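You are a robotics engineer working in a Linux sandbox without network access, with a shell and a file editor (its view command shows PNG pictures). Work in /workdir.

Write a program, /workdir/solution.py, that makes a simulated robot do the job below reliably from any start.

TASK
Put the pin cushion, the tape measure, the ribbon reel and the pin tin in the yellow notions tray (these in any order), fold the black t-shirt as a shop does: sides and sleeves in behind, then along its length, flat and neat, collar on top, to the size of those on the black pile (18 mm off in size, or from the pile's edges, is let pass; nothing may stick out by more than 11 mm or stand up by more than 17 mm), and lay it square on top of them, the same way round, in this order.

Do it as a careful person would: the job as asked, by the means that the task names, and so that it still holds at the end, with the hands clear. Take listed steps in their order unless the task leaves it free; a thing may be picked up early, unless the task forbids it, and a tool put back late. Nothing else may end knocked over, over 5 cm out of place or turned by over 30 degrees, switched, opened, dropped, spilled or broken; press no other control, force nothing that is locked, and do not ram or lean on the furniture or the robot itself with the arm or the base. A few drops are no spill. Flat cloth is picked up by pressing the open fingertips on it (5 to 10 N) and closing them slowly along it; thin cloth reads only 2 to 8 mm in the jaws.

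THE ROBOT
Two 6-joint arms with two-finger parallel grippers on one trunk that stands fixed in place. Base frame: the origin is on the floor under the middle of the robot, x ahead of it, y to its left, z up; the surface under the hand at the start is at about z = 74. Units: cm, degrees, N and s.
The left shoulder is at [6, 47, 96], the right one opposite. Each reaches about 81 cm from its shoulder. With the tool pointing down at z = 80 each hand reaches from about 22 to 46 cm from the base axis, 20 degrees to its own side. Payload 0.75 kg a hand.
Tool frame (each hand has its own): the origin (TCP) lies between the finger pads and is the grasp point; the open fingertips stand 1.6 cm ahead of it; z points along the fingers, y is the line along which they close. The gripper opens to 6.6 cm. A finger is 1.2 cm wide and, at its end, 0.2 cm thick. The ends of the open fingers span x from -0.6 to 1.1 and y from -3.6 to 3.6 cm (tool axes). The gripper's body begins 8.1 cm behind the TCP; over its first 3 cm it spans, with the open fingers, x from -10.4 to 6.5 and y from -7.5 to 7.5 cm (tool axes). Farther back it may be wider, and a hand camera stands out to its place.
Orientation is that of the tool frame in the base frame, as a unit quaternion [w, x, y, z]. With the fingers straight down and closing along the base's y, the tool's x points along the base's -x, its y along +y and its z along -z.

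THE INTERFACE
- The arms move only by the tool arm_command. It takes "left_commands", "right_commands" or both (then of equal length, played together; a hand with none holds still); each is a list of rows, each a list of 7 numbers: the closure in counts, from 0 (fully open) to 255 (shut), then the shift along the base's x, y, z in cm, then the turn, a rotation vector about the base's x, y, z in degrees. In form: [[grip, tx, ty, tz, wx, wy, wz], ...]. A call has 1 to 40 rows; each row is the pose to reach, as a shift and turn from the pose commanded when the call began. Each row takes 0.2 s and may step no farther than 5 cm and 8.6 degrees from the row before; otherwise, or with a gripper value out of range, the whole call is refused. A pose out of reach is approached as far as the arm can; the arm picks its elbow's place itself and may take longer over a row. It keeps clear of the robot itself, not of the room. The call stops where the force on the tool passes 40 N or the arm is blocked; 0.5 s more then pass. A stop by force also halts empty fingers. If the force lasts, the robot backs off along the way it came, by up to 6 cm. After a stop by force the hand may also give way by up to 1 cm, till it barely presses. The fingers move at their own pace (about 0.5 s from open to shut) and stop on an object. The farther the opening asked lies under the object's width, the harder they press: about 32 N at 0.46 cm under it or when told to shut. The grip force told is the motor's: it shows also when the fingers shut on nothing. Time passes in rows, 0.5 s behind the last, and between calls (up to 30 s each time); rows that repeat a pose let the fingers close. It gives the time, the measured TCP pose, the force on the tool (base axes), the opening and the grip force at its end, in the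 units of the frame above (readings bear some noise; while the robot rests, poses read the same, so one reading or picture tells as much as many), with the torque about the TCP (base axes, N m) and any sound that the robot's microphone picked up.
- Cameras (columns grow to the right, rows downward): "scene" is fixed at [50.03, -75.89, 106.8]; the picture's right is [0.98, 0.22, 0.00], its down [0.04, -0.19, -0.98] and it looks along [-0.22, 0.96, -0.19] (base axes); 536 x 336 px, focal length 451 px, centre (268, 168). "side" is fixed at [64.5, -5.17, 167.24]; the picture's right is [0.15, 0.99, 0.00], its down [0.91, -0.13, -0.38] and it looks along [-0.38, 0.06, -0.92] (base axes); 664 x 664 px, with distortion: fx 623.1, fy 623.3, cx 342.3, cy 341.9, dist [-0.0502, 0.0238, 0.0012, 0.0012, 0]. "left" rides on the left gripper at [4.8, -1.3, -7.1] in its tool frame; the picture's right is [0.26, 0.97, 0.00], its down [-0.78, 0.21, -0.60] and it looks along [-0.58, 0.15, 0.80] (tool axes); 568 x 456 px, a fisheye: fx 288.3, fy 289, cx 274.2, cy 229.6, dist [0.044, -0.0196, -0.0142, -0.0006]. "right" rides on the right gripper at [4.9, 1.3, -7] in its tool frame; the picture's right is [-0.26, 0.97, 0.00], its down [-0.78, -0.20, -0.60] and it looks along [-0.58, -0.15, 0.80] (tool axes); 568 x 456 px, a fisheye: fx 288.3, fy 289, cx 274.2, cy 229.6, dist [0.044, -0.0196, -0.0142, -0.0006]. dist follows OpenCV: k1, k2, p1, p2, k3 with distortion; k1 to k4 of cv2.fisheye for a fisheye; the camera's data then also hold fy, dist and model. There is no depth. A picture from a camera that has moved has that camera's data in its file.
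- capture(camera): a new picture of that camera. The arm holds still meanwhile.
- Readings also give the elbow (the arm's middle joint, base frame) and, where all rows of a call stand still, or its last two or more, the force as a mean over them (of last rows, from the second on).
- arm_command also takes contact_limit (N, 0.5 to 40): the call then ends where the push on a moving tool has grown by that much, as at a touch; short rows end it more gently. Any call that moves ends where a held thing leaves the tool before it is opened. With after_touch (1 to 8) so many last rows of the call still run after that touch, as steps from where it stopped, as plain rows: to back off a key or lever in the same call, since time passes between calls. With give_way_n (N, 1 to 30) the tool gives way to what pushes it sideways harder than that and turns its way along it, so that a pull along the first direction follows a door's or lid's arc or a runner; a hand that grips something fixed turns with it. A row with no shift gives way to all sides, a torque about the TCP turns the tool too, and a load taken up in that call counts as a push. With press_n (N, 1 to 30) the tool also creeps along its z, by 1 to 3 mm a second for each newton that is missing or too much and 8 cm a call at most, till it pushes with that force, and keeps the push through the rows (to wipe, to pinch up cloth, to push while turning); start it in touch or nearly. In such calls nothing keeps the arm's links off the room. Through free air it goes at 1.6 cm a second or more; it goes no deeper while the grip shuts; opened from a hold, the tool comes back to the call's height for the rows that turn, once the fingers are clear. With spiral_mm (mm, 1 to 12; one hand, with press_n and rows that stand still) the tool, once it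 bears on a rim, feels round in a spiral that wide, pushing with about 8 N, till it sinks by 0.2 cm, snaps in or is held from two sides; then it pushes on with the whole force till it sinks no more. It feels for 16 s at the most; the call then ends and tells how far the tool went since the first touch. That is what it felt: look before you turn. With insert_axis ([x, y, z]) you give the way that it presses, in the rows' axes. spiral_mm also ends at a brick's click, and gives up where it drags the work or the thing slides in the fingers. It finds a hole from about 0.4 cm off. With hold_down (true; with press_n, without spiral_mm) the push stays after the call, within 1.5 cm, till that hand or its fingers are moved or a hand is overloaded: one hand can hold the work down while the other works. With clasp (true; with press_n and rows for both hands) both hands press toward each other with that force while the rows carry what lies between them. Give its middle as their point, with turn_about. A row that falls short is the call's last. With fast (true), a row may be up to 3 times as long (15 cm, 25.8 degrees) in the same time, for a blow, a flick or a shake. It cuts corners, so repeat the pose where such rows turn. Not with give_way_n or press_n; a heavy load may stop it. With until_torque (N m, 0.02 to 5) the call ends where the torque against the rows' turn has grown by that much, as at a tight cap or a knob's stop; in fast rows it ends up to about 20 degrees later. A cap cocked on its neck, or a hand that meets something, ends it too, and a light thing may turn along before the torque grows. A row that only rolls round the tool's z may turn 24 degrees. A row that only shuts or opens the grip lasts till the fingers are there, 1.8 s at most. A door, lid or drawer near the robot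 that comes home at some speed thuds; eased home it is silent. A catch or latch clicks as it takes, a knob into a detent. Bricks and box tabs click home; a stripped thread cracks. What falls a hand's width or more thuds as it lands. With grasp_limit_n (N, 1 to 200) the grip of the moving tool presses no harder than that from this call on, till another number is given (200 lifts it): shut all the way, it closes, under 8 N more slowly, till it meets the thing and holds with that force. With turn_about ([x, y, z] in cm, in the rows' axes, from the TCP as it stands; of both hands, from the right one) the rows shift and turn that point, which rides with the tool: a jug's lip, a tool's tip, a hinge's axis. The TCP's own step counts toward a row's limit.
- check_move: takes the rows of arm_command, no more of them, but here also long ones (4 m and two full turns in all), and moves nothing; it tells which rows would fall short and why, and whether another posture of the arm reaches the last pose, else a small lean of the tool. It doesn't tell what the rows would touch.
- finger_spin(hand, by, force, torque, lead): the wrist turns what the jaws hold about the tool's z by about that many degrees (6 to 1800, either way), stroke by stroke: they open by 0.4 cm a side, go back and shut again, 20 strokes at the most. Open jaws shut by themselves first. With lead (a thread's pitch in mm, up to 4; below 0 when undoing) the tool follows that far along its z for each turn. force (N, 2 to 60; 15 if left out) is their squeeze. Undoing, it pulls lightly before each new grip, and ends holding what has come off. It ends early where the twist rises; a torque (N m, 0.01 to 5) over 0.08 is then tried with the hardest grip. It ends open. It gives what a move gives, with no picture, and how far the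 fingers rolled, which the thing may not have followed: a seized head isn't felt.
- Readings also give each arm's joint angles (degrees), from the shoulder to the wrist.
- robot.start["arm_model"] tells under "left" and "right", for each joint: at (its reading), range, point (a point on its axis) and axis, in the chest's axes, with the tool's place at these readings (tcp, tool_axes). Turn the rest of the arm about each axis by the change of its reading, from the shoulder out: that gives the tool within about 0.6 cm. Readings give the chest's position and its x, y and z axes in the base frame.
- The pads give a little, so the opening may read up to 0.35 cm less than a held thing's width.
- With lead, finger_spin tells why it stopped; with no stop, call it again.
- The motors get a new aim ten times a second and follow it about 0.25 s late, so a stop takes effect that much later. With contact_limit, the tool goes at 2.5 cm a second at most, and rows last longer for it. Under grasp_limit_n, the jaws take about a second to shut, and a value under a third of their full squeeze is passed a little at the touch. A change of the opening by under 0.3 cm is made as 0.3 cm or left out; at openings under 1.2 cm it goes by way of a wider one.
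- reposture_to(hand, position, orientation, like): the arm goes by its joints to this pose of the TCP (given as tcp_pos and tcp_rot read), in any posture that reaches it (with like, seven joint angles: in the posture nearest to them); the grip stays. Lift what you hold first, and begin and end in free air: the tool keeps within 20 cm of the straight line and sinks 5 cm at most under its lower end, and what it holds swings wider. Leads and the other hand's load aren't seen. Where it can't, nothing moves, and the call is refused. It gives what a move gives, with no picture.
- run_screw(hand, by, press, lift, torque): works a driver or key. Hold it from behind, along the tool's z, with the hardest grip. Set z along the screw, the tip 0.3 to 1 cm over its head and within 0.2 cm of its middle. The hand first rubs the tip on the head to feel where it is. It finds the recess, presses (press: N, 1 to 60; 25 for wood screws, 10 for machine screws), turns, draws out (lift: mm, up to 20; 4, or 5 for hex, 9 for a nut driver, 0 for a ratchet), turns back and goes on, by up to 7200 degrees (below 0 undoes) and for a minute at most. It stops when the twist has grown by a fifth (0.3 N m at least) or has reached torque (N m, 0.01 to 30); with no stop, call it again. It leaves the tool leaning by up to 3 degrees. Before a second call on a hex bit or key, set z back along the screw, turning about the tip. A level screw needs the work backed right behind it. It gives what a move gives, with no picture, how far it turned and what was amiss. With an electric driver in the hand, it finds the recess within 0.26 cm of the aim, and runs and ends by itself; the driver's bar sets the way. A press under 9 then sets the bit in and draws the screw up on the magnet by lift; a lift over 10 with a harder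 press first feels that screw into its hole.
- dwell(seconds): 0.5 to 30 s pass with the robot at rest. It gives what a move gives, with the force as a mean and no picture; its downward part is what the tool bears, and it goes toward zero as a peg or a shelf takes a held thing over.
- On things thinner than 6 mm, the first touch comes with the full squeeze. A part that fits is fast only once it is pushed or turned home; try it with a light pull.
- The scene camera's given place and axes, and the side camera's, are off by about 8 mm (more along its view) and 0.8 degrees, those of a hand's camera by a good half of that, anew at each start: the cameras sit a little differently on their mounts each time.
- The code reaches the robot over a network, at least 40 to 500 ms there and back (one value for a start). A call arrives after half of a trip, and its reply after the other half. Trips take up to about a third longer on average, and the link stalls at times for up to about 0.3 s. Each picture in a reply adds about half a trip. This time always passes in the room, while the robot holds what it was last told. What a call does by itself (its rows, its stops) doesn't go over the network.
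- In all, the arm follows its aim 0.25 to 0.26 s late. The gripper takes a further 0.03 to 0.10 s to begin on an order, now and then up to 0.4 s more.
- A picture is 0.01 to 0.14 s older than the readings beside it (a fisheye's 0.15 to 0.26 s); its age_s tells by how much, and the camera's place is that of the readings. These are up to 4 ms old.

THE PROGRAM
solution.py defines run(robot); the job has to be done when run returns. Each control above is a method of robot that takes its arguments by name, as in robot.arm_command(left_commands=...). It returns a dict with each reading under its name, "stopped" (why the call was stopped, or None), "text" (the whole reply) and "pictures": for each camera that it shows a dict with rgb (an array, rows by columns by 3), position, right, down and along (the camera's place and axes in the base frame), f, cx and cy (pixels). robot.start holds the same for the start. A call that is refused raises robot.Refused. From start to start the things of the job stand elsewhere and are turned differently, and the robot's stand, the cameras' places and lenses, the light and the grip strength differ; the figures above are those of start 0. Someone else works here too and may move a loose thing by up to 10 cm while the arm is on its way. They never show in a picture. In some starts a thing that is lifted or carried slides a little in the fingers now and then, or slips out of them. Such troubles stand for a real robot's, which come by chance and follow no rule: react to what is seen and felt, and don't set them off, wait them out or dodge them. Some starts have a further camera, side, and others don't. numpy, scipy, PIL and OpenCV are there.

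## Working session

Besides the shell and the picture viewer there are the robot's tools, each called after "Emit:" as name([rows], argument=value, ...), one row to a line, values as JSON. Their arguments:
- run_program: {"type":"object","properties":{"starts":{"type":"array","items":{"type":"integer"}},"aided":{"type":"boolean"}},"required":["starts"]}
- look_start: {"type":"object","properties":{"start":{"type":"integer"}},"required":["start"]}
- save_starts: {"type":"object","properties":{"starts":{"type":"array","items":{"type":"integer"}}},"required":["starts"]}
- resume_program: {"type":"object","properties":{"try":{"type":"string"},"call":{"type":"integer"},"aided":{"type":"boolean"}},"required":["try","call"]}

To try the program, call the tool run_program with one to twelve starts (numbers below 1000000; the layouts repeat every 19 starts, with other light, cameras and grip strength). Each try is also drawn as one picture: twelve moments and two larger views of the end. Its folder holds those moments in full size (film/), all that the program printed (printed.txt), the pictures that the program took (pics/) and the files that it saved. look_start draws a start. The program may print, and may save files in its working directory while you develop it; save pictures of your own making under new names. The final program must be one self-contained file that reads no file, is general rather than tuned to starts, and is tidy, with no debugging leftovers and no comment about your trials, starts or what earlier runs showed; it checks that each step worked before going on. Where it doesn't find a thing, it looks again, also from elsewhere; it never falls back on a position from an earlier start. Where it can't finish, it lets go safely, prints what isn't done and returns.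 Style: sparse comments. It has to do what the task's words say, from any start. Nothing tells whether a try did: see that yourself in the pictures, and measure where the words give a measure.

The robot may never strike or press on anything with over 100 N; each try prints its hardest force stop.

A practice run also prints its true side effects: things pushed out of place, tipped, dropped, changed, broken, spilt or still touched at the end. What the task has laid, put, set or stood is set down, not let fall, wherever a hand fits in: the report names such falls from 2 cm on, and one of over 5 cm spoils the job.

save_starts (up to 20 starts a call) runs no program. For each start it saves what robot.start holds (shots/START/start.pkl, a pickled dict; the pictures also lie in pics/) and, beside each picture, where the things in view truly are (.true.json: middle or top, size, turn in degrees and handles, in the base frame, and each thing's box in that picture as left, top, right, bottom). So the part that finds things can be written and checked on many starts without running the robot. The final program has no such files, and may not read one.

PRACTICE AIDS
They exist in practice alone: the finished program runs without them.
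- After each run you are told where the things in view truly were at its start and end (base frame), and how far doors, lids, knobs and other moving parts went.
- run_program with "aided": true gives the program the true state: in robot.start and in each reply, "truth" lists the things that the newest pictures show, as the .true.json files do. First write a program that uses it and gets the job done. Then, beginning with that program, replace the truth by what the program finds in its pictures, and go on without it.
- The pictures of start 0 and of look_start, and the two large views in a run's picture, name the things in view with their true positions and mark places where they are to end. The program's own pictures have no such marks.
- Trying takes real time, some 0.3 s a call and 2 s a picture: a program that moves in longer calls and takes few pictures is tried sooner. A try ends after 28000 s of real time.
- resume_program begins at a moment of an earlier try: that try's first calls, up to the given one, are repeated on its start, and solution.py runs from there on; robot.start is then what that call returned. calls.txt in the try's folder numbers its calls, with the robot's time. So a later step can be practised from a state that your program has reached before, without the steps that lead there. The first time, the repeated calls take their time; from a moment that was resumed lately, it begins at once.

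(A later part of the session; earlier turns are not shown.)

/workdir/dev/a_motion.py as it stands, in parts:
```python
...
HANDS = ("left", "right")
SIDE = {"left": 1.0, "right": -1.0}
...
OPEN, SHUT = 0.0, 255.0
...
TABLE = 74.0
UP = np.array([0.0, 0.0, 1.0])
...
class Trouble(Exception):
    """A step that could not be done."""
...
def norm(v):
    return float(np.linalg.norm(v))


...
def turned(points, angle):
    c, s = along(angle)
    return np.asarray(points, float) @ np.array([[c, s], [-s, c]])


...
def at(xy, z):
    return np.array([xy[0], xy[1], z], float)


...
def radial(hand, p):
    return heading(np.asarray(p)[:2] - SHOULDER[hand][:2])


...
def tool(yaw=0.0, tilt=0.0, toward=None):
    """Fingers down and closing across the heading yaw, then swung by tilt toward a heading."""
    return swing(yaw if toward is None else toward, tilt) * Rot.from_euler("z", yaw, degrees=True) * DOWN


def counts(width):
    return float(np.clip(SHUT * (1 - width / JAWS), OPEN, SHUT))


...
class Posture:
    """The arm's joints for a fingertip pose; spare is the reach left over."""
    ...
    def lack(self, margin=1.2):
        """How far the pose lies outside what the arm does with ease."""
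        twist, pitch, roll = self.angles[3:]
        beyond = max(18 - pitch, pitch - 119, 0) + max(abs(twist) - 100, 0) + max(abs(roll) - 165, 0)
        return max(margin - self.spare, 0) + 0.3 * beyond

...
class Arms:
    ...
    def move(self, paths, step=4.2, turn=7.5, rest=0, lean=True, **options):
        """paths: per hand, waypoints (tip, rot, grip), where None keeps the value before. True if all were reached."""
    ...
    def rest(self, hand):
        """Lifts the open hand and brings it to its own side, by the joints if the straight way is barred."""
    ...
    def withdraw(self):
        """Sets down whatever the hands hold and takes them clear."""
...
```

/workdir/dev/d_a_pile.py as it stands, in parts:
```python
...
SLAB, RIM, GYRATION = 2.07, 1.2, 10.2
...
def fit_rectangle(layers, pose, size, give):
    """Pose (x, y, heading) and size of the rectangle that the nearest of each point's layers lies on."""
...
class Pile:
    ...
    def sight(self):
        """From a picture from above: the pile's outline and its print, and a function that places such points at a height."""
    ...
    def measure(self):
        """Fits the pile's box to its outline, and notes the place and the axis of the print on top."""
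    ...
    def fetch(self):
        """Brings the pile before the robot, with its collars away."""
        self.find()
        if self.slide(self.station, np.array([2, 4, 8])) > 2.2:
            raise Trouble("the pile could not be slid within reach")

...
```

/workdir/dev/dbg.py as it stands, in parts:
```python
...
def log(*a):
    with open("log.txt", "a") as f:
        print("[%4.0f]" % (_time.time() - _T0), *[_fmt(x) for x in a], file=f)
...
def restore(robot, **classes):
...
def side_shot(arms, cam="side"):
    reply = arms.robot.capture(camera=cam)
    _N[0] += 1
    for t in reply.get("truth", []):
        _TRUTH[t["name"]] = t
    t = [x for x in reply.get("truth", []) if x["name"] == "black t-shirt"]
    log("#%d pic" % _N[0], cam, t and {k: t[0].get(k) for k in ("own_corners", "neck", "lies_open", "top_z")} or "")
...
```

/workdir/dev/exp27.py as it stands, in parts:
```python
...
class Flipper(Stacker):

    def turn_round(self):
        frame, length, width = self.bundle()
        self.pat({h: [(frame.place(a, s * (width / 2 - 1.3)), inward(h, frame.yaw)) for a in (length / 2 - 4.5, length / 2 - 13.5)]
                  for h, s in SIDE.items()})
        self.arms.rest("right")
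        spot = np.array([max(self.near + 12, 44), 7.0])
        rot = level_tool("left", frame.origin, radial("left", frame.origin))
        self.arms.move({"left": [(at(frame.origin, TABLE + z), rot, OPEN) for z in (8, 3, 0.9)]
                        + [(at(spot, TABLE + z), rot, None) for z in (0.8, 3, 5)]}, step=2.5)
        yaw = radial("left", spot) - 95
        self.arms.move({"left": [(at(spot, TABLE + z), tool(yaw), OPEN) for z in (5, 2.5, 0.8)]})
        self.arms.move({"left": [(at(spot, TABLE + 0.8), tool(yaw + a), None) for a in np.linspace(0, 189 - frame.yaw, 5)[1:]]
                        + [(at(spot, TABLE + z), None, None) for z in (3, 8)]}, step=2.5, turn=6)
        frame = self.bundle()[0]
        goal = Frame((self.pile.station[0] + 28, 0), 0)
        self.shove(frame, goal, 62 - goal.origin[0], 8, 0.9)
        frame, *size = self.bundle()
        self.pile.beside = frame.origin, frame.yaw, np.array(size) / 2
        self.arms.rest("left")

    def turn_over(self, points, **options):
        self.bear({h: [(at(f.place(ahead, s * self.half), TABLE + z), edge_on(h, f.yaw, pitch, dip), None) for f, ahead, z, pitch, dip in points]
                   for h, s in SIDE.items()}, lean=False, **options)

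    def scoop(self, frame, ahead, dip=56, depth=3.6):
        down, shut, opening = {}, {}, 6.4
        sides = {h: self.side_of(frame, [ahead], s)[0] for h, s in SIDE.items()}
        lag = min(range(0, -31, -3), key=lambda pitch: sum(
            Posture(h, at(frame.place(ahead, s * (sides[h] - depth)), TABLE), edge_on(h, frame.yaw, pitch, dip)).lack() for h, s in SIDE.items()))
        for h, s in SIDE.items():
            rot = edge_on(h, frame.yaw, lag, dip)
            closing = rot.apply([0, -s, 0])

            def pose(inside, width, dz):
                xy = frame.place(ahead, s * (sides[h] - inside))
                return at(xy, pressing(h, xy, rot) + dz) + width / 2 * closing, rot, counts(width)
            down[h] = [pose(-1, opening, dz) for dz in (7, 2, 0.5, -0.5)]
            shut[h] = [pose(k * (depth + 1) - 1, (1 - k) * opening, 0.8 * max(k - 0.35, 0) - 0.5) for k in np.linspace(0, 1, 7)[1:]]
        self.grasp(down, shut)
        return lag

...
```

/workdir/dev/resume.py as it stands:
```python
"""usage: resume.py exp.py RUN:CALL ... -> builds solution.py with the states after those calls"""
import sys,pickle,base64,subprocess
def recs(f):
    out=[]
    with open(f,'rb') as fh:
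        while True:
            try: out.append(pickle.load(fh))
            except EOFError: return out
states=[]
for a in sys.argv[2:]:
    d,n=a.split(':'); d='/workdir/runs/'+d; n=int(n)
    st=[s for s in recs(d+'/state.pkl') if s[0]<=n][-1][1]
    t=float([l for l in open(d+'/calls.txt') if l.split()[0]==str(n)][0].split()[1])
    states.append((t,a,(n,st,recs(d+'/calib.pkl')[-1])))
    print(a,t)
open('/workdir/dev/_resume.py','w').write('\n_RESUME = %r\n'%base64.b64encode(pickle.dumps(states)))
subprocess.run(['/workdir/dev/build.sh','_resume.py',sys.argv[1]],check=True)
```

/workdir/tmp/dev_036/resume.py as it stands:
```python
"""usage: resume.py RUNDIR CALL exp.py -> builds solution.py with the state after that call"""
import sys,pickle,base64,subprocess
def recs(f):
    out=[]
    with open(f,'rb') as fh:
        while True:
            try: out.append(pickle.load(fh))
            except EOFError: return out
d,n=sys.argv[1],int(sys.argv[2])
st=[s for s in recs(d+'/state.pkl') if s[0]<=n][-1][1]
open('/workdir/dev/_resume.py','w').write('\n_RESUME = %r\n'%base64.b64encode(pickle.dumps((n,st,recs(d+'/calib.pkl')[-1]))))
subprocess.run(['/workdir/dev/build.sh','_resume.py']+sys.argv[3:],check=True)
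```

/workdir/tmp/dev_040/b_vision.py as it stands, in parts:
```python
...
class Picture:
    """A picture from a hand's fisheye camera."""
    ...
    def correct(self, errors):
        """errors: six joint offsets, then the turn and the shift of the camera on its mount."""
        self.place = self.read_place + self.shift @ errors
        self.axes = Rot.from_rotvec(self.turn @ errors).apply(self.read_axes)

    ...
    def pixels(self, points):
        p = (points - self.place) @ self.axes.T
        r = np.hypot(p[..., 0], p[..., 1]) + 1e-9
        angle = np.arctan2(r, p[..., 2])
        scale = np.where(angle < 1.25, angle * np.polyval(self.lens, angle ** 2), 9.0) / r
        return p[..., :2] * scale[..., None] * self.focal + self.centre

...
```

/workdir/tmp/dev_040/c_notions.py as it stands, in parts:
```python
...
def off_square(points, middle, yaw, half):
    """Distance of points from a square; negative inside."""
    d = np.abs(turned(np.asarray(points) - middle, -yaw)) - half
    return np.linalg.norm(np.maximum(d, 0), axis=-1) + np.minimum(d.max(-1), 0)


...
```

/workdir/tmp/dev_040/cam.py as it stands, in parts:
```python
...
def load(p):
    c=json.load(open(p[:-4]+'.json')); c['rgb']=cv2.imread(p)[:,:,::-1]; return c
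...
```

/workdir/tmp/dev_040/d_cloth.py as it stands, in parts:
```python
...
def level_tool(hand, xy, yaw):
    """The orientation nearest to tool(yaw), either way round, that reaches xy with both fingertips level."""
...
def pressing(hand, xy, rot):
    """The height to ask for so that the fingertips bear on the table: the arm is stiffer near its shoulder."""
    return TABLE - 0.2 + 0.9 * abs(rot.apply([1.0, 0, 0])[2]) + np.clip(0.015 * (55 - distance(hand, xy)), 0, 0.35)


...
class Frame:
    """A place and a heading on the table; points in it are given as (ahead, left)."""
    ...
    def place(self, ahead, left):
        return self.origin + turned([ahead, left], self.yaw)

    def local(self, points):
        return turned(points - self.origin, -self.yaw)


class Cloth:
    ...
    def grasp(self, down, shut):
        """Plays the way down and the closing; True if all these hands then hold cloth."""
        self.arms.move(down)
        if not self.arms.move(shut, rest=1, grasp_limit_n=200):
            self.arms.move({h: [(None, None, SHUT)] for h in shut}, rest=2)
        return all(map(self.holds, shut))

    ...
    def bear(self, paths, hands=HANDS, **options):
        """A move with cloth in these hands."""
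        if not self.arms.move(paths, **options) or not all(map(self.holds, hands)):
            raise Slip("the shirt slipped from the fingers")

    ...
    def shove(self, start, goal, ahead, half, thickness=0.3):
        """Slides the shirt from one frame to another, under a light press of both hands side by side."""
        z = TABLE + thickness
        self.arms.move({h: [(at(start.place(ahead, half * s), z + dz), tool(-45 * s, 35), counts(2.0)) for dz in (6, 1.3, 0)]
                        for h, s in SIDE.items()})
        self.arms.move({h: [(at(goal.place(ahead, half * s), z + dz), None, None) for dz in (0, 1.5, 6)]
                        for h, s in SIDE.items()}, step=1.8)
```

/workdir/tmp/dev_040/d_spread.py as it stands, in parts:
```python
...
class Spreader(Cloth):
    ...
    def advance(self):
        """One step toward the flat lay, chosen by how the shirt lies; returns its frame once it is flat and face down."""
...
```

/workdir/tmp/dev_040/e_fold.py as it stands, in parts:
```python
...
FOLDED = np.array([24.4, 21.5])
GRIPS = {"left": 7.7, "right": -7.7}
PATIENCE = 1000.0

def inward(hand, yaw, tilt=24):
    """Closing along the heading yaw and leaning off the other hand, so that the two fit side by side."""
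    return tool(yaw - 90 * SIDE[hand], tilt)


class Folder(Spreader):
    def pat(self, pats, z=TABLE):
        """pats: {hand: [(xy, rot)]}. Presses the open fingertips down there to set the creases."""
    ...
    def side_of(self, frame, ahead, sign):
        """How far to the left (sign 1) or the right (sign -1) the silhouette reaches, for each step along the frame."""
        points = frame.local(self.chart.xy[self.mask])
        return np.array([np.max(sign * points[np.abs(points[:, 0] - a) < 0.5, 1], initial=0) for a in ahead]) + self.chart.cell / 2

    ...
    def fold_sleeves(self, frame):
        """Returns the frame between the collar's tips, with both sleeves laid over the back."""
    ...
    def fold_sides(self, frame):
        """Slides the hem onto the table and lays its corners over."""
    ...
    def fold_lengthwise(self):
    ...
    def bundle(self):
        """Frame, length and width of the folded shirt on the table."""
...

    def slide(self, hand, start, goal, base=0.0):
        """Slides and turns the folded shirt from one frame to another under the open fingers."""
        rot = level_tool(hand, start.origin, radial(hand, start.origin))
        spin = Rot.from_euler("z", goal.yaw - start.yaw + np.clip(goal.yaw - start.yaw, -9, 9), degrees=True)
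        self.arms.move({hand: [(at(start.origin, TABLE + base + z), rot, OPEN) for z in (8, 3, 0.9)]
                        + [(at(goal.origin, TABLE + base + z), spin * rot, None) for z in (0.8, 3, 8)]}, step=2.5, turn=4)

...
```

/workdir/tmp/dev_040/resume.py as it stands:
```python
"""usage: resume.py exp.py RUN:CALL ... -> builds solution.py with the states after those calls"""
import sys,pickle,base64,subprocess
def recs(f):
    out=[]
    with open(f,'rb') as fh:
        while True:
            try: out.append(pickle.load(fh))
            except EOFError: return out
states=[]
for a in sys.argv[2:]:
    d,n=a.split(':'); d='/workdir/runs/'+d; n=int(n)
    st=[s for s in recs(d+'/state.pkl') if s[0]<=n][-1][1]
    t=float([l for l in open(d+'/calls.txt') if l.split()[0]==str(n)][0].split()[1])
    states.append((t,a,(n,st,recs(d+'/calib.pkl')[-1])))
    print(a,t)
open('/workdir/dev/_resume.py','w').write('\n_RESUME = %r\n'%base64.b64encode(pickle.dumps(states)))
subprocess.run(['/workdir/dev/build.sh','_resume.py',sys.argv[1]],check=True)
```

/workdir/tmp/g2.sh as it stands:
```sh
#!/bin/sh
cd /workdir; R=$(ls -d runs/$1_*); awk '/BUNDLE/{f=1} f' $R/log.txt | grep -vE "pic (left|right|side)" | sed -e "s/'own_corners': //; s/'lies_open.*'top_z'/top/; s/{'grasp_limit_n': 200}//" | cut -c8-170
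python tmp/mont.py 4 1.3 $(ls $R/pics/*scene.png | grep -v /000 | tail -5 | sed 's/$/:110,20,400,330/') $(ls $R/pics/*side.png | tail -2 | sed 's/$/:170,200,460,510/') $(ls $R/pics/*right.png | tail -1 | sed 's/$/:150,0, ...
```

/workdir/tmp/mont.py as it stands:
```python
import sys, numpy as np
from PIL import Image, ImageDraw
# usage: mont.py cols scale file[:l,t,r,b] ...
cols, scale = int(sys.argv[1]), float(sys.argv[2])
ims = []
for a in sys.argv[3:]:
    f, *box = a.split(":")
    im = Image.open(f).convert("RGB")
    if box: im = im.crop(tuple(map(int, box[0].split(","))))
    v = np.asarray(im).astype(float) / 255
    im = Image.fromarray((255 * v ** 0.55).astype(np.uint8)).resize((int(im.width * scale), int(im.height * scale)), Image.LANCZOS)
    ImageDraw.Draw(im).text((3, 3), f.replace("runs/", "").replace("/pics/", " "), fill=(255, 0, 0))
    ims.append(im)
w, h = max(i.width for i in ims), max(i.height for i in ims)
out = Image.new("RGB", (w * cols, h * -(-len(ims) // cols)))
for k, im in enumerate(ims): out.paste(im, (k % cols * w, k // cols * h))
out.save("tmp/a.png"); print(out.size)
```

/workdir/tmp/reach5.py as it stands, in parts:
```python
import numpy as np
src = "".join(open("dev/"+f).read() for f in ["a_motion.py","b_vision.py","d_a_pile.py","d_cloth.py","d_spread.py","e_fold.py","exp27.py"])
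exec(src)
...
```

View /workdir/tmp/a.png

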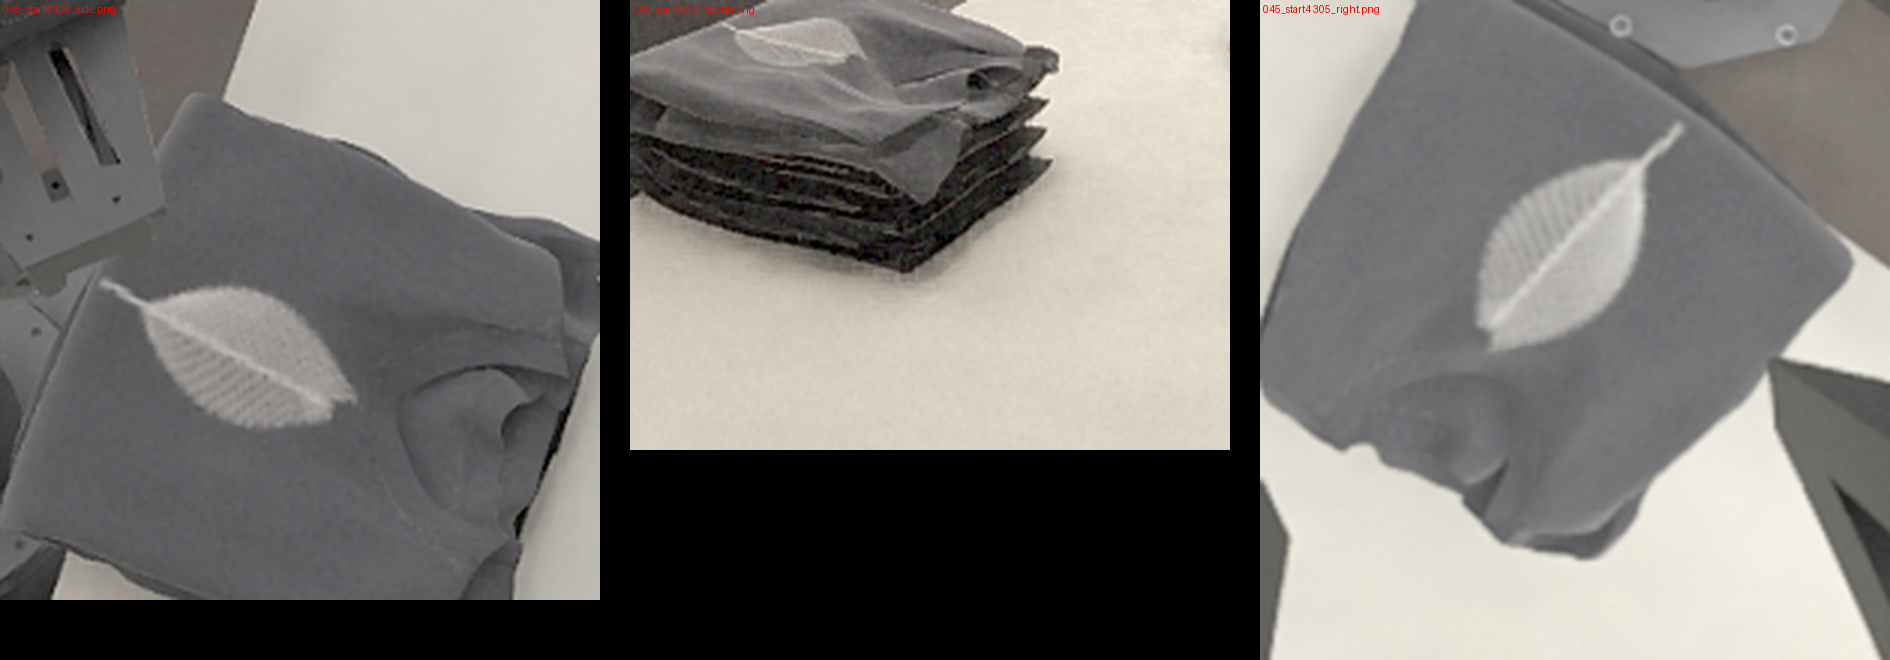

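```bash
cd /workdir; cp -r dev tmp/dev_045; python - <<'EOF'
s=open('dev/e_fold.py').read()
i=s.index('    def slide(self, hand, start, goal, base=0.0):')
s=s[:i]+'''    def turn_round(self):
        """Sets the creases, twists the folded shirt half round under one hand, and slides it away to make room for the pile."""
        frame, length, width = self.bundle()
        self.pat({h: [(frame.place(a, s * (width / 2 - 1.3)), inward(h, frame.yaw)) for a in (length / 2 - 4.5, length / 2 - 13.5)]
                  for h, s in SIDE.items()})
        self.arms.rest("right")
        spot = np.array([max(self.near + 12, 44), 7.0])
        rot = level_tool("left", frame.origin, radial("left", frame.origin))
        self.arms.move({"left": [(at(frame.origin, TABLE + z), rot, OPEN) for z in (8, 3, 0.9)]
                        + [(at(spot, TABLE + z), rot, None) for z in (0.8, 3, 5)]}, step=2.5)
        yaw = radial("left", spot) - 95
        self.arms.move({"left": [(at(spot, TABLE + z), tool(yaw), OPEN) for z in (5, 2.5, 0.8)]})
        self.arms.move({"left": [(at(spot, TABLE + 0.8), tool(yaw + a), None) for a in np.linspace(0, 189 - frame.yaw, 5)[1:]]
                        + [(at(spot, TABLE + z), None, None) for z in (3, 8)]}, step=2.5, turn=6)
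        frame = self.bundle()[0]
        goal = Frame((self.pile.station[0] + 28, 0), 0)
        self.shove(frame, goal, 62 - goal.origin[0], 8, 0.9)
        frame, *size = self.bundle()
        self.pile.beside = frame.origin, frame.yaw, np.array(size) / 2
        self.arms.rest("left")

    def fold(self):
        """Folds the shirt, beginning anew where a step fails."""
        while self.arms.reply["time_s"] < PATIENCE:
            try:
                log("STEP")
                if frame := self.advance():
                    log("FLAT")
                    self.fold_sides(self.fold_sleeves(frame))
                    self.fold_lengthwise()
                    return self.turn_round()
            except Slip as slip:
                log("SLIP", slip)
                if not any(map(self.holds, HANDS)):
                    self.arms.withdraw()
        raise Trouble("the shirt could not be folded neatly")


# ---------------------------------------------------------------- onto the pile

INSET, BITE = 4.8, 3.6


def edge_on(hand, yaw, pitch, dip):
    """Fingers pointing at the other hand and dipping, then turned over about the line between the hands."""
    return Rot.from_euler("yz", [pitch, yaw], degrees=True) * tool(0, 90 - dip, -90 * SIDE[hand])


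class Stacker(Folder):

    def scoop(self, frame, ahead):
        """Slips a finger under each side of the folded shirt and shuts on all its layers; returns the hands' pitch."""
        down, shut, opening, dip = {}, {}, 6.4, 56
        sides = {h: self.side_of(frame, [ahead], s)[0] for h, s in SIDE.items()}
        lag = min(range(0, -31, -3), key=lambda pitch: sum(
            Posture(h, at(frame.place(ahead, s * (sides[h] - BITE)), TABLE), edge_on(h, frame.yaw, pitch, dip)).lack()
            for h, s in SIDE.items()))
        for h, s in SIDE.items():
            rot = edge_on(h, frame.yaw, lag, dip)
            closing = rot.apply([0, -s, 0])

            def pose(inside, width, dz):
                xy = frame.place(ahead, s * (sides[h] - inside))
                return at(xy, pressing(h, xy, rot) + dz) + width / 2 * closing, rot, counts(width)

            down[h] = [pose(-1, opening, dz) for dz in (7, 2, 0.5, -0.5)]
            shut[h] = [pose(k * (BITE + 1) - 1, (1 - k) * opening, 0.8 * max(k - 0.35, 0) - 0.5) for k in np.linspace(0, 1, 7)[1:]]
        self.grasp(down, shut)
        return lag

    def turn_over(self, half, points, **options):
        """Moves both hands, twice half apart, through points (frame, ahead, height over the table, pitch, dip)."""
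        self.bear({h: [(at(f.place(ahead, s * half), TABLE + z), edge_on(h, f.yaw, pitch, dip), None) for f, ahead, z, pitch, dip in points]
                   for h, s in SIDE.items()}, lean=False, **options)

    def lay_on_pile(self):
        """Hangs the folded shirt from its open end and lays it on the pile fold first, which turns it face up."""
        pile, arms = self.pile, self.arms
        frame, length, width = self.bundle()
        lag = self.scoop(frame, INSET - length / 2)
        grips = [frame.local(arms.aim[h][0][:2]) for h in HANDS]
        log("TAKE", lag, grips, [arms.width(h) for h in HANDS])
        frame, half = Frame(frame.place(*np.mean(grips, 0)), frame.yaw), (grips[0][1] - grips[1][1]) / 2
        goal, top, hang, fold = Frame(pile.top(), pile.top()[2]), pile.height, length - INSET, -length / 2
        log("TOP", pile.top(), pile.mark)
        pile.beside = None
        self.turn_over(half, [(frame, -1.5, 5, lag + 8, 40)], step=3)
        self.turn_over(width / 2 - 0.2, [(frame, -3.5, 12, lag + 35, 18)], step=3, rest=2)
        half = norm(arms.tip("left") - arms.tip("right")) / 2 + 0.1
        log("TAUT", width / 2 - 0.2, half)
        self.turn_over(half, [(frame, -4.5, 20, lag + 62, 3), (frame, -5, top + hang + 3, 75, 0),
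                              (goal, fold + 1.5, top + hang + 3, 80, 12)], step=3, rest=3)
        self.turn_over(half, [(goal, fold + 1.5, top + hang, 85, 12), (goal, fold + 4, top + hang - 2.5, 95, 10),
                              (goal, fold + hang - 4.5, top + 5.5, 150 + lag, -12), (goal, fold + hang + 0.8, top + 1.5, 175 + lag, -25)], step=2)
        side_shot(arms, "scene")
        self.slip_out(goal.yaw)
        return goal

    def slip_out(self, yaw):
        """Opens the fingers, draws them out sideways and turns the hands back."""
        paths = {}
        for h, s in SIDE.items():
            tip, rot = self.arms.aim[h]
            up, back = rot.apply([0, 1.0, 0]), -rot.apply([0, 0, 1.0])
            up *= np.sign(up[2])
            paths[h] = [(tip + 1.3 * up + far * back, None, counts(2.6)) for far in (0, 5)] + [(tip + 8 * back + 8 * UP, None, None)]
            paths[h] += [(None, tool(yaw, 45, yaw - 90 * s) * Rot.from_euler("z", s * roll, degrees=True), None) for roll in (-100, 0)]
        self.arms.move(paths, lean=False, step=2.5)

    def on_pile(self, goal):
        """Frame and size of the shirt on the pile, and how far anything sticks out of that oblong."""
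        edge, patch, raised = self.pile.sight()
        edge = raised(edge, self.pile.height + 1.1)
        pose, size = fit_rectangle(edge[None], (*goal.origin, goal.yaw), FOLDED, 3.0)
        out = off_square(edge, pose[:2], pose[2], size / 2).max()
        log("ONPILE", goal.local(pose[:2]), pose[2] - goal.yaw, size, out, len(patch) and goal.local(raised(patch, self.pile.height + 2).mean(0)))
        side_shot(self.arms)
        side_shot(self.arms, "scene")
        return Frame(pose, pose[2]), size, out

    def stack(self):
        self.fold()
        self.pile.fetch()
        goal = self.lay_on_pile()
        self.arms.rest("left")
        frame, size, out = self.on_pile(goal)
        self.pile.overhang, self.pile.height, self.pile.mark = size - self.pile.size, self.pile.height + SLAB, None
'''
s=s.replace('GRIPS = {"left": 7.7, "right": -7.7}\n','')
open('dev/e_fold.py','w').write(s)
EOF
cat > dev/exp29.py <<'EOF'


def run(robot):
    S = restore(robot, cloth=Stacker)
    c, arms = S["cloth"], S["arms"]
    c.pile.station = np.array([max(c.near + 9, 39), -6, 0])
    c.pile.measure()
    goal = c.lay_on_pile()
    z = TABLE + c.pile.height
    side_shot(arms); side_shot(arms, "scene")
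    for pts in ([(-10.3, 7.5, 90)], [(-10.3, 2.5, 90)], [(-4, 9, 0), (4, 9, 0)]):
        c.pat({"left": [(goal.place(a, b), tool(goal.yaw - 90 + y, 0)) for a, b, y in pts]}, z + 0.3)
        arms.rest("left")
        c.pat({"right": [(goal.place(a, -b), tool(goal.yaw + 90 - y, 0)) for a, b, y in pts]}, z + 0.3)
        arms.rest("right")
        side_shot(arms); side_shot(arms, "scene")
    c.pat({"right": [(goal.place(a, b), tool(goal.yaw + 90, 0)) for a, b in ((8, 0), (8, -3), (8, 3))]}, z + 0.3)
    c.on_pile(goal)
EOF
python dev/resume.py exp29.py 042_start4:234
```

```text
042_start4:234 446.3
```

Emit:
resume_program(try="042_start4", call=234, aided=true)

```text
start 4: the program ran to its end; ended at 527 s after 39 calls; force stops 0; side effects: fold pile was pushed out of place; picture: runs/046_start4/film.png
truly, at the start (base frame, cm): pin cushion middle [43.3, 22.3, 75.6], turned -124.0 degrees; yellow notions tray top [62.5, 7.5, 74.4], turned 89.0 degrees; tape measure middle [36.3, 7.7, 75.0], turned -33.0 degrees; ribbon reel middle [34.8, 20.1, 75.1], turned -114.0 degrees; pin tin middle [47.8, 2.2, 75.0], turned -110.0 degrees; black t-shirt middle [52.1, -31.8, 77.0], its own corners (two of the hem, then the upper outer ends) [[44.0, -32.1, 74.2], [51.8, -34.9, 74.4], [53.3, -40.4, 74.1], [44.2, -24.8, 74.1]], the middle of its top edge [62.3, -31.4, 74.9], 18% lying open; notions tray middle [62.5, 7.5, 75.5], turned -91.0 degrees
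truly, at the end (base frame, cm): pin cushion middle [68.5, 36.3, 76.0], turned -99.0 degrees; yellow notions tray top [64.3, 39.4, 74.4], turned 91.0 degrees; tape measure middle [68.1, 43.2, 75.4], turned 16.0 degrees; ribbon reel middle [61.8, 36.1, 75.5], turned -82.0 degrees; pin tin middle [61.3, 43.2, 75.4], turned -94.0 degrees; black t-shirt middle [38.0, -6.5, 81.3], its own corners (two of the hem, then the upper outer ends) [[51.2, -1.6, 82.2], [50.2, -12.3, 81.3], [36.7, -4.0, 82.0], [37.1, -7.3, 81.0]], the middle of its top edge [48.6, -7.8, 81.0], 29% lying open; folded black t-shirt middle [38.1, -5.8, 79.2], turned -95.0 degrees; folded black t-shirt middle [38.7, -6.6, 77.1], turned -93.0 degrees; folded black t-shirt middle [39.2, -6.8, 75.0], turned -94.0 degrees; notions tray middle [64.3, 39.4, 75.5], turned -89.0 degrees
```

```bash
cd /workdir; R=$(ls -d runs/046_*); awk '/BUNDLE/{f=1} f' $R/log.txt | grep -vE "pic (left|right|scene)" | sed -e "s/'own_corners': //; s/'lies_open.*'top_z'/top/; s/{'grasp_limit_n': 200}//" | cut -c8-170; python tmp/mont.py 5 1.7 $(ls $R/pics/*scene.png | tail -5 | sed 's/$/:130,130,370,290/') $(ls $R/pics/*side.png | tail -5 | sed 's/$/:190,260,430,470/')
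```

```text
BUNDLE [66.36, 0.12] -1.82 24.95 21.03 11.2
#240 pic side {[[54.3, 5.4, 74.6], [54.6, -3.9, 74.5], [66.8, 2.0, 75.4], [66.0, -4.5, 75.2]], 'neck': [55.1, -0.9, 74.2], top: 78.4}
#241 t=453.9 l 14 to [58.7, 9.5, 75.2] tilt 35 err [0.1, 0.2, 0.9] F [-7, 6, 10] w 6.58   
#241 t=453.9 r 14 to [58.1, -7.9, 75.2] tilt 35 err [0.2, 0.1, 1.0] F [-13, -9, 14] w 6.58   
#242 t=455.9 l 7 to [58.9, 7.6, 74.0] tilt 35 err [0.5, 0.1, 0.8] F [-6, 3, 4] w 0.46   
#242 t=455.9 r 7 to [58.5, -6.0, 74.0] tilt 35 err [0.7, -0.0, 0.9] F [-6, -4, 5] w 0.76   
TAKE -9 [[-7.67, 7.19], [-7.67, -6.33]] [0.46, 0.76]
TOP [38.51, -5.45, -4.4] [-2.4, 0.64, -4.1]
#243 t=457.1 l 3 to [57.4, 7.6, 79.0] tilt 50 err [0.0, -0.0, 0.0] F [6, -2, -3] w 0.44   
#243 t=457.1 r 3 to [57.0, -5.9, 79.0] tilt 50 err [0.4, 0.2, -0.2] F [5, 3, -3] w 0.71   
#244 t=459.0 l 7 to [55.5, 11.2, 86.0] tilt 73 err [-0.3, -0.8, 0.2] F [6, -3, -3] w 0.44   
#244 t=459.0 r 7 to [54.9, -9.4, 86.0] tilt 73 err [-0.2, 1.0, 0.0] F [6, 4, -3] w 0.69   
TAUT 10.32 9.53
#245 t=464.0 l 22 to [28.3, 4.9, 103.4] tilt 87 err [0.1, -0.2, 0.5] F [2, -2, 0] w 0.41   
#245 t=464.0 r 22 to [26.8, -14.1, 103.4] tilt 87 err [0.2, -0.0, 0.6] F [2, 3, -2] w 0.67   
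#246 t=468.2 l 18 to [47.7, 3.4, 81.7] tilt 65 err [-0.4, -0.5, 0.4] F [-4, 1, 1] w 0.39   
#246 t=468.2 r 18 to [46.2, -15.6, 81.7] tilt 65 err [-0.1, 0.5, 0.1] F [-3, 0, 2] w 0.67   
#248 t=475.3 l 32 to [47.4, 10.7, 93.0] tilt 44 err [0.5, -0.1, 0.6] F [4, -2, -1] w 2.58   
#248 t=475.3 r 32 to [44.9, -22.8, 93.0] tilt 44 err [0.4, 0.2, 0.5] F [0, 1, -1] w 2.55   
#249 pic side {[[51.1, -1.7, 82.1], [50.1, -12.2, 81.7], [36.6, -4.0, 82.2], [37.2, -7.3, 81.0]], 'neck': [48.5, -7.7, 81.6], top: 84.2}
#251 t=478.4 l 11 to [28.8, 2.8, 86.0] tilt 0 err [0.1, -0.0, -0.0] F [0, 0, -2] w 4.99   
#252 t=480.7 l 9 to [34.0, 32.0, 104.0] tilt 0 err [0.1, -0.0, 0.5] F [2, -1, 0] w 6.37   
#253 t=483.7 r 12 to [27.7, -12.1, 86.0] tilt 0 err [0.1, 0.2, 0.0] F [0, 0, -2] w 4.97   
#254 t=485.9 r 8 to [34.0, -32.0, 104.0] tilt 0 err [0.2, 0.0, 0.1] F [0, 0, -1] w 6.58   
#255 pic side {[[51.1, -1.7, 82.1], [50.1, -12.2, 81.7], [36.6, -4.0, 82.2], [37.2, -7.3, 81.0]], 'neck': [48.5, -7.7, 81.6], top: 84.2}
#257 t=489.7 l 15 to [28.4, -2.2, 86.0] tilt 0 err [0.3, -0.1, 0.2] F [0, 0, -2] w 4.88   
#258 t=492.3 l 10 to [34.0, 32.0, 104.0] tilt 0 err [0.1, -0.1, 0.2] F [2, -1, 0] w 6.58   
#259 t=495.5 r 13 to [28.0, -7.2, 86.0] tilt 0 err [0.4, 0.2, 0.2] F [-1, -1, -1] w 4.97   
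#260 t=497.7 r 8 to [34.0, -32.0, 104.0] tilt 0 err [0.2, -0.1, 0.2] F [0, -1, -1] w 6.39   
#261 pic side {[[51.1, -1.7, 82.1], [50.1, -12.2, 81.7], [36.6, -4.0, 82.2], [37.2, -7.3, 81.0]], 'neck': [48.5, -7.7, 81.6], top: 84.1}
#263 t=503.6 l 25 to [43.2, 3.2, 86.0] tilt 0 err [0.2, 0.2, 0.1] F [1, -1, -1] w 4.99   
#264 t=507.4 l 14 to [34.0, 32.0, 104.0] tilt 0 err [-0.1, -0.1, 0.4] F [2, -2, 1] w 6.58   
#265 t=513.3 r 24 to [41.8, -14.7, 86.0] tilt 0 err [0.2, 0.1, -0.1] F [0, 1, -2] w 5.08   
#266 t=516.7 r 13 to [34.0, -32.0, 104.0] tilt 0 err [0.3, 0.1, 0.2] F [2, 1, 0] w 6.49   
#267 pic side {[[51.2, -1.6, 82.2], [50.1, -12.3, 81.6], [36.7, -4.0, 82.1], [37.1, -7.3, 81.0]], 'neck': [48.7, -7.7, 81.4], top: 83.6}
#269 t=524.0 r 32 to [46.7, -3.1, 86.1] tilt 4 err [0.4, 0.3, 0.0] F [2, 1, -3] w 4.99   
#270 t=526.5 r 10 to [32.9, -10.1, 111.0] tilt 1 err [0.3, 0.0, 0.1] F [-1, -1, -4] w 6.39   
ONPILE [-0.08, -0.32] 0.73 [24.0, 21.98] 0.94 [-2.01, -0.59]
#272 pic side {[[51.2, -1.6, 82.2], [50.2, -12.3, 81.3], [36.7, -4.0, 82.0], [37.1, -7.3, 81.0]], 'neck': [48.6, -7.8, 81.0], top: 83.6}
(2040, 714)
```

View /workdir/tmp/a.png

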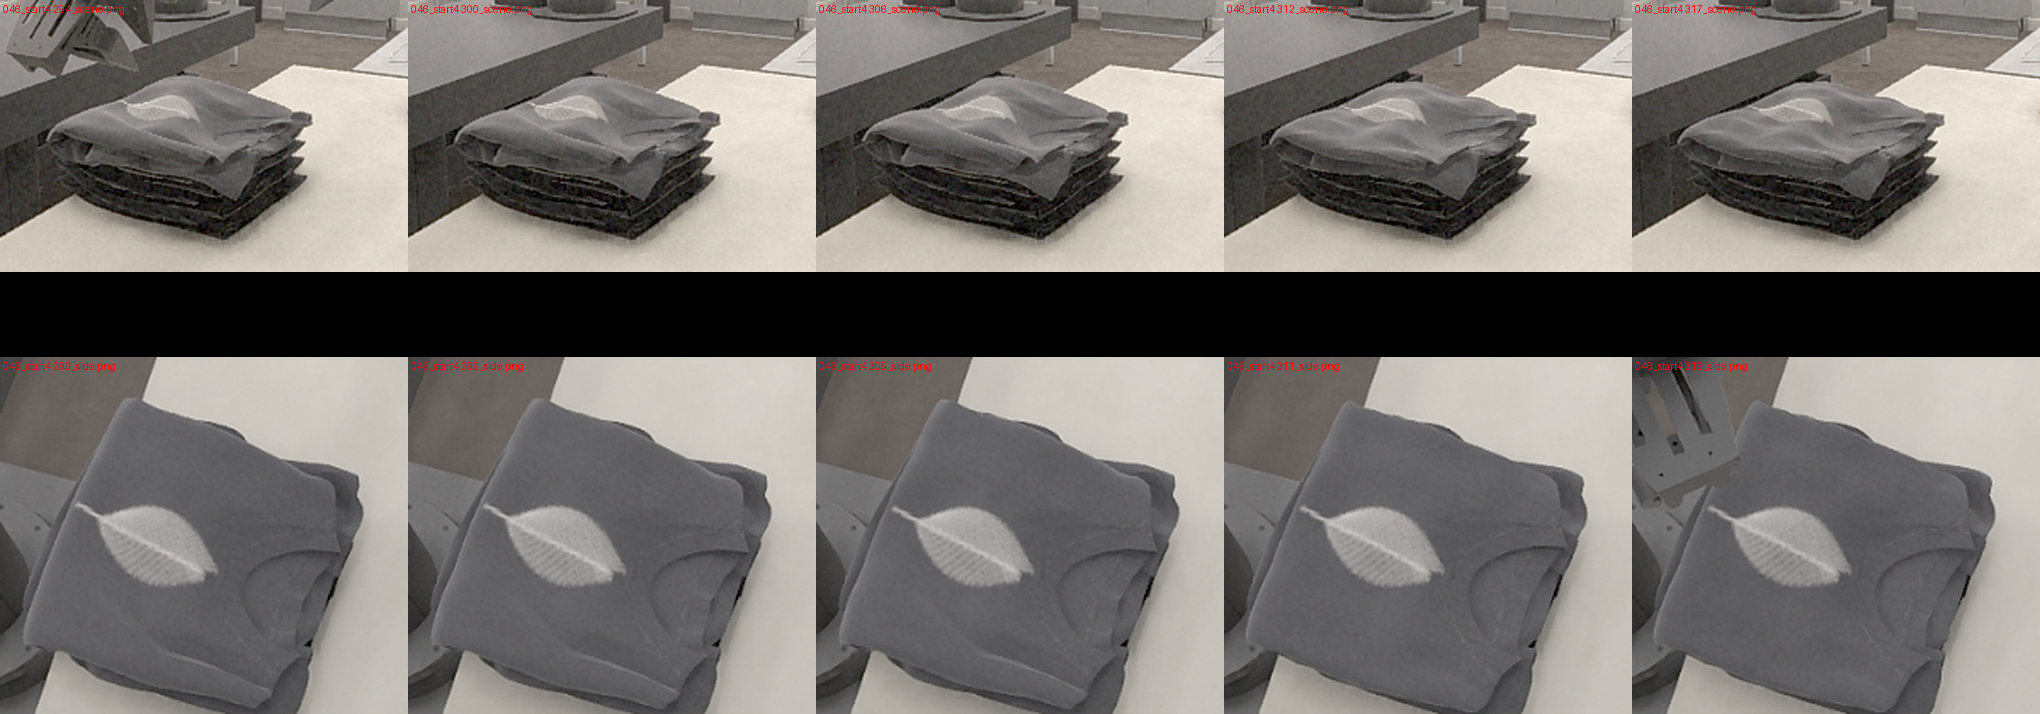

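```bash
cd /workdir; R=$(ls -d runs/046_*); python tmp/mont.py 2 4.5 $(ls $R/pics/*scene.png | tail -1 | sed 's/$/:140,150,350,290/') $(ls $R/pics/*side.png | tail -1 | sed 's/$/:190,270,430,480/'); cat tmp/lev.py | head -30; python - <<'EOF'
import pickle
def recs(f):
    out=[]
    with open(f,'rb') as fh:
        while True:
            try: out.append(pickle.load(fh))
            except EOFError: return out
r=recs('/workdir/runs/046_start4/shots.pkl')[-1]
for t in r[-1]: print(t)
EOF
```

```text
(2160, 945)
import sys,pickle,numpy as np
src = "".join(open("dev/"+f).read() for f in ["a_motion.py"])
exec(src)
def recs(f):
    out=[]
    with open(f,'rb') as fh:
        while True:
            try: out.append(pickle.load(fh))
            except EOFError: return out
d='runs/'+sys.argv[1]; e=recs(d+'/calib.pkl')[-1][0]
for n,before,rows,reply,sent,grip in recs(d+'/moves.pkl'):
    if str(n) in sys.argv[2:]:
        for h in rows[-1]:
            w,x,y,z=reply[h+'_tcp_rot']; r=Rot.from_quat([x,y,z,w]); tip=np.array(reply[h+'_tcp_pos'])+r.apply([0,0,TIP])
            tip,r=Posture(h,tip,r).changed(e[h][:6]); c=r.apply([0,1,0]); c*=np.sign(c[0]); o=reply[h+'_gripper_width']/2
            print(n,h,'near',(tip-o*c).round(2),'far',(tip+o*c).round(2),'slope %.1f'%np.degrees(np.arcsin(c[2])),'F',reply[h+'_force'],'T',reply[h+'_ft_torque'],Posture(h,tip,r).angles.round())
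{'name': 'pin cushion', 'centre': [68.5, 36.3, 76.0], 'size': [4.6, 4.6, 3.2], 'yaw': -99.0, 'tilt': 0, 'foot_top_z': [74.4, 77.6]}
{'name': 'yellow notions tray', 'top': [64.3, 39.4, 74.4], 'size': [16.0, 16.0], 'yaw': 91.0}
{'name': 'tape measure', 'centre': [68.1, 43.2, 75.4], 'size': [5.4, 5.0, 2.0], 'yaw': 16.0, 'tilt': 0, 'foot_top_z': [74.4, 76.4]}
{'name': 'ribbon reel', 'centre': [61.8, 36.1, 75.5], 'size': [4.8, 4.8, 2.2], 'yaw': -82.0, 'tilt': 0, 'foot_top_z': [74.4, 76.6]}
{'name': 'pin tin', 'centre': [61.3, 43.2, 75.4], 'size': [5.0, 3.5, 2.0], 'yaw': -94.0, 'tilt': 0, 'foot_top_z': [74.4, 76.4]}
{'name': 'black t-shirt', 'centre': [38.0, -6.5, 81.3], 'corners': [[27.5, -16.6, 80.0], [50.5, -16.0, 79.5], [50.2, 4.3, 80.0], [29.1, 5.5, 81.2]], 'top_z': 83.6, 'own_corners': [[51.2, -1.6, 82.2], [50.2, -12.3, 81.3], [36.7, -4.0, 82.0], [37.1, -7.3, 81.0]], 'lies_open': 0.29, 'neck': [48.6, -7.8, 81.0]}
{'name': 'folded black t-shirt', 'centre': [38.1, -5.8, 79.2], 'size': [21.5, 24.4, 2.1], 'yaw': -95.0, 'tilt': 0, 'foot_top_z': [78.1, 80.2]}
{'name': 'folded black t-shirt', 'centre': [38.7, -6.6, 77.1], 'size': [21.5, 24.4, 2.1], 'yaw': -93.0, 'tilt': 0, 'foot_top_z': [75.9, 78.3]}
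{'name': 'folded black t-shirt', 'centre': [39.2, -6.8, 75.0], 'size': [21.5, 24.4, 2.1], 'yaw': -94.0, 'tilt': 0, 'foot_top_z': [73.8, 76.2]}
{'name': 'notions tray', 'centre': [64.3, 39.4, 75.5], 'size': [17.0, 17.0, 3.0], 'yaw': -89.0, 'tilt': 0, 'foot_top_z': [74.0, 77.0]}
```

View /workdir/tmp/a.png

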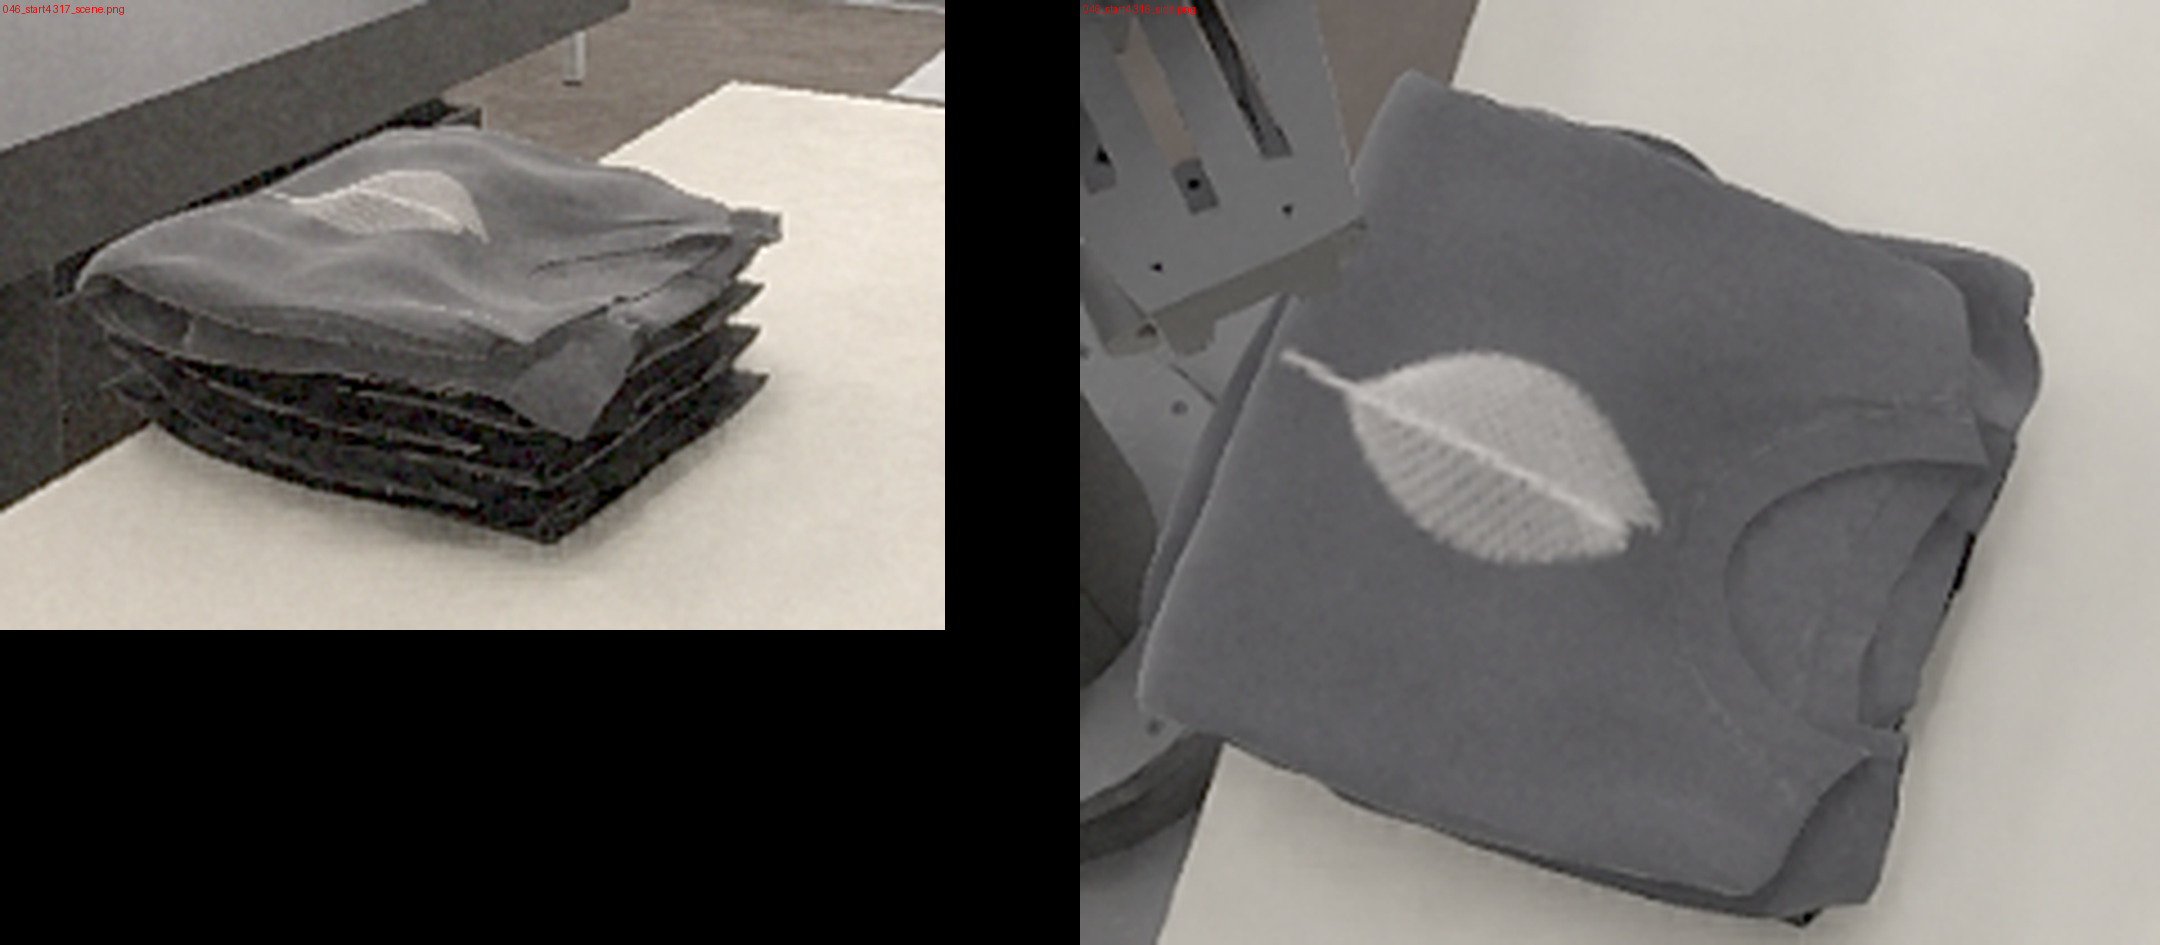

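```bash
cd /workdir; cat > tmp/top.py <<'EOF'
"""top.py RUN... : last right-hand picture with the shirt on the pile, rectified in the top slab's frame, with truth"""
import sys,pickle,glob,json,numpy as np
exec("".join(open("dev/"+f).read() for f in ["a_motion.py","b_vision.py"]))
from PIL import Image
def recs(f):
    out=[]
    with open(f,'rb') as fh:
        while True:
            try: out.append(pickle.load(fh))
            except EOFError: return out
tiles=[]
for a in sys.argv[1:]:
    a,_,k=a.partition(':')
    d=glob.glob('runs/'+a+'*')[0]
    shots=recs(d+'/shots.pkl'); e,cl=recs(d+'/calib.pkl')[-1]
    files={h:sorted(glob.glob(d+'/pics/*_%s.png'%h),key=lambda f:int(f.split('/')[-1].split('_')[0])) for h in HANDS}
    cand=[]
    for h in HANDS:
        sh=[s for s in shots if s[1]==h]
        for s,f in zip(sh[::-1],files[h][::-1]):
            t=s[4] or []
            sl=sorted([x for x in t if 'folded' in x['name']],key=lambda x:x['centre'][2]); sh_=[x for x in t if x['name']=='black t-shirt']
            if sl and sh_ and sh_[0]['centre'][2]>79.5 and sh_[0]['top_z']<92 and h=='right': cand.append((s,f,sl[-1],sh_[0]))
    if not cand: print(a,'none'); continue
    cand.sort(key=lambda c:c[0][0])
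    for kk in (k or '-1').split(','):
        s,f,sl,sh=cand[int(kk)]
        p=Picture({**s[2],'rgb':np.array(Image.open(f).convert('RGB'))},s[1],*s[3]); p.correct(e[s[1]])
        yaw=sl['yaw']+90; c=np.array(sl['centre'][:2]); S=18
        g=np.stack(np.meshgrid(np.arange(16,-16,-1/S),np.arange(15,-15,-1/S),indexing='ij'),-1)
        uv=p.pixels(np.dstack([c+turned(g,yaw),np.full(g.shape[:2],81.3)])).astype(np.float32)
        im=cv2.remap(p.rgb,uv,None,cv2.INTER_CUBIC); im=(255*(im/255.)**0.6).astype(np.uint8).copy()
        px=lambda q:(int((15-q[1])*S),int((16-q[0])*S))
        for m,col in ((0,(0,255,0)),(1.8,(255,0,0)),(-1.8,(255,0,0))): cv2.rectangle(im,px((12.2+m,10.75+m)),px((-12.2-m,-10.75-m)),col,1)
        loc=lambda q:turned(np.array(q[:2])-c,-yaw)
        for q in sh['corners']: cv2.circle(im,px(loc(q)),3,(255,255,0),-1)
        for q in sh['own_corners']: cv2.circle(im,px(loc(q)),3,(0,255,255),-1)
        cv2.circle(im,px(loc(sh['neck'])),3,(255,0,255),-1)
        cv2.putText(im,'%s #%d top %.1f'%(d[5:],s[0],sh['top_z']),(3,14),0,0.5,(0,0,255),1)
        print(d[5:],s[0],'corners',[loc(q).round(1).tolist() for q in sh['corners']],'own',[loc(q).round(1).tolist() for q in sh['own_corners']],'neck',loc(sh['neck']).round(1),'mean',loc(sh['centre']).round(1),'top',sh['top_z'])
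        tiles.append(im)
n=min(4,len(tiles)); tiles+=[0*tiles[0]]*(-len(tiles)%n)
Image.fromarray(np.vstack([np.hstack(tiles[i:i+n]) for i in range(0,len(tiles),n)])).save('tmp/a.png')
EOF
python tmp/top.py 045 046
```

```text
045_start4 261 corners [[-9.6, -12.0], [13.0, -9.4], [11.0, 11.2], [-10.1, 10.8]] own [[12.4, 5.5], [12.6, -5.0], [-1.0, 2.1], [0.2, 0.2]] neck [10.   0.1] mean [-0.2 -0.3] top 84.4
046_start4 271 corners [[-9.6, -11.7], [13.2, -9.1], [11.2, 11.1], [-10.0, 10.5]] own [[12.7, 5.3], [12.6, -5.4], [-1.6, 1.7], [-0.9, -1.6]] neck [10.6 -1.1] mean [-0.  -0.7] top 83.6
```

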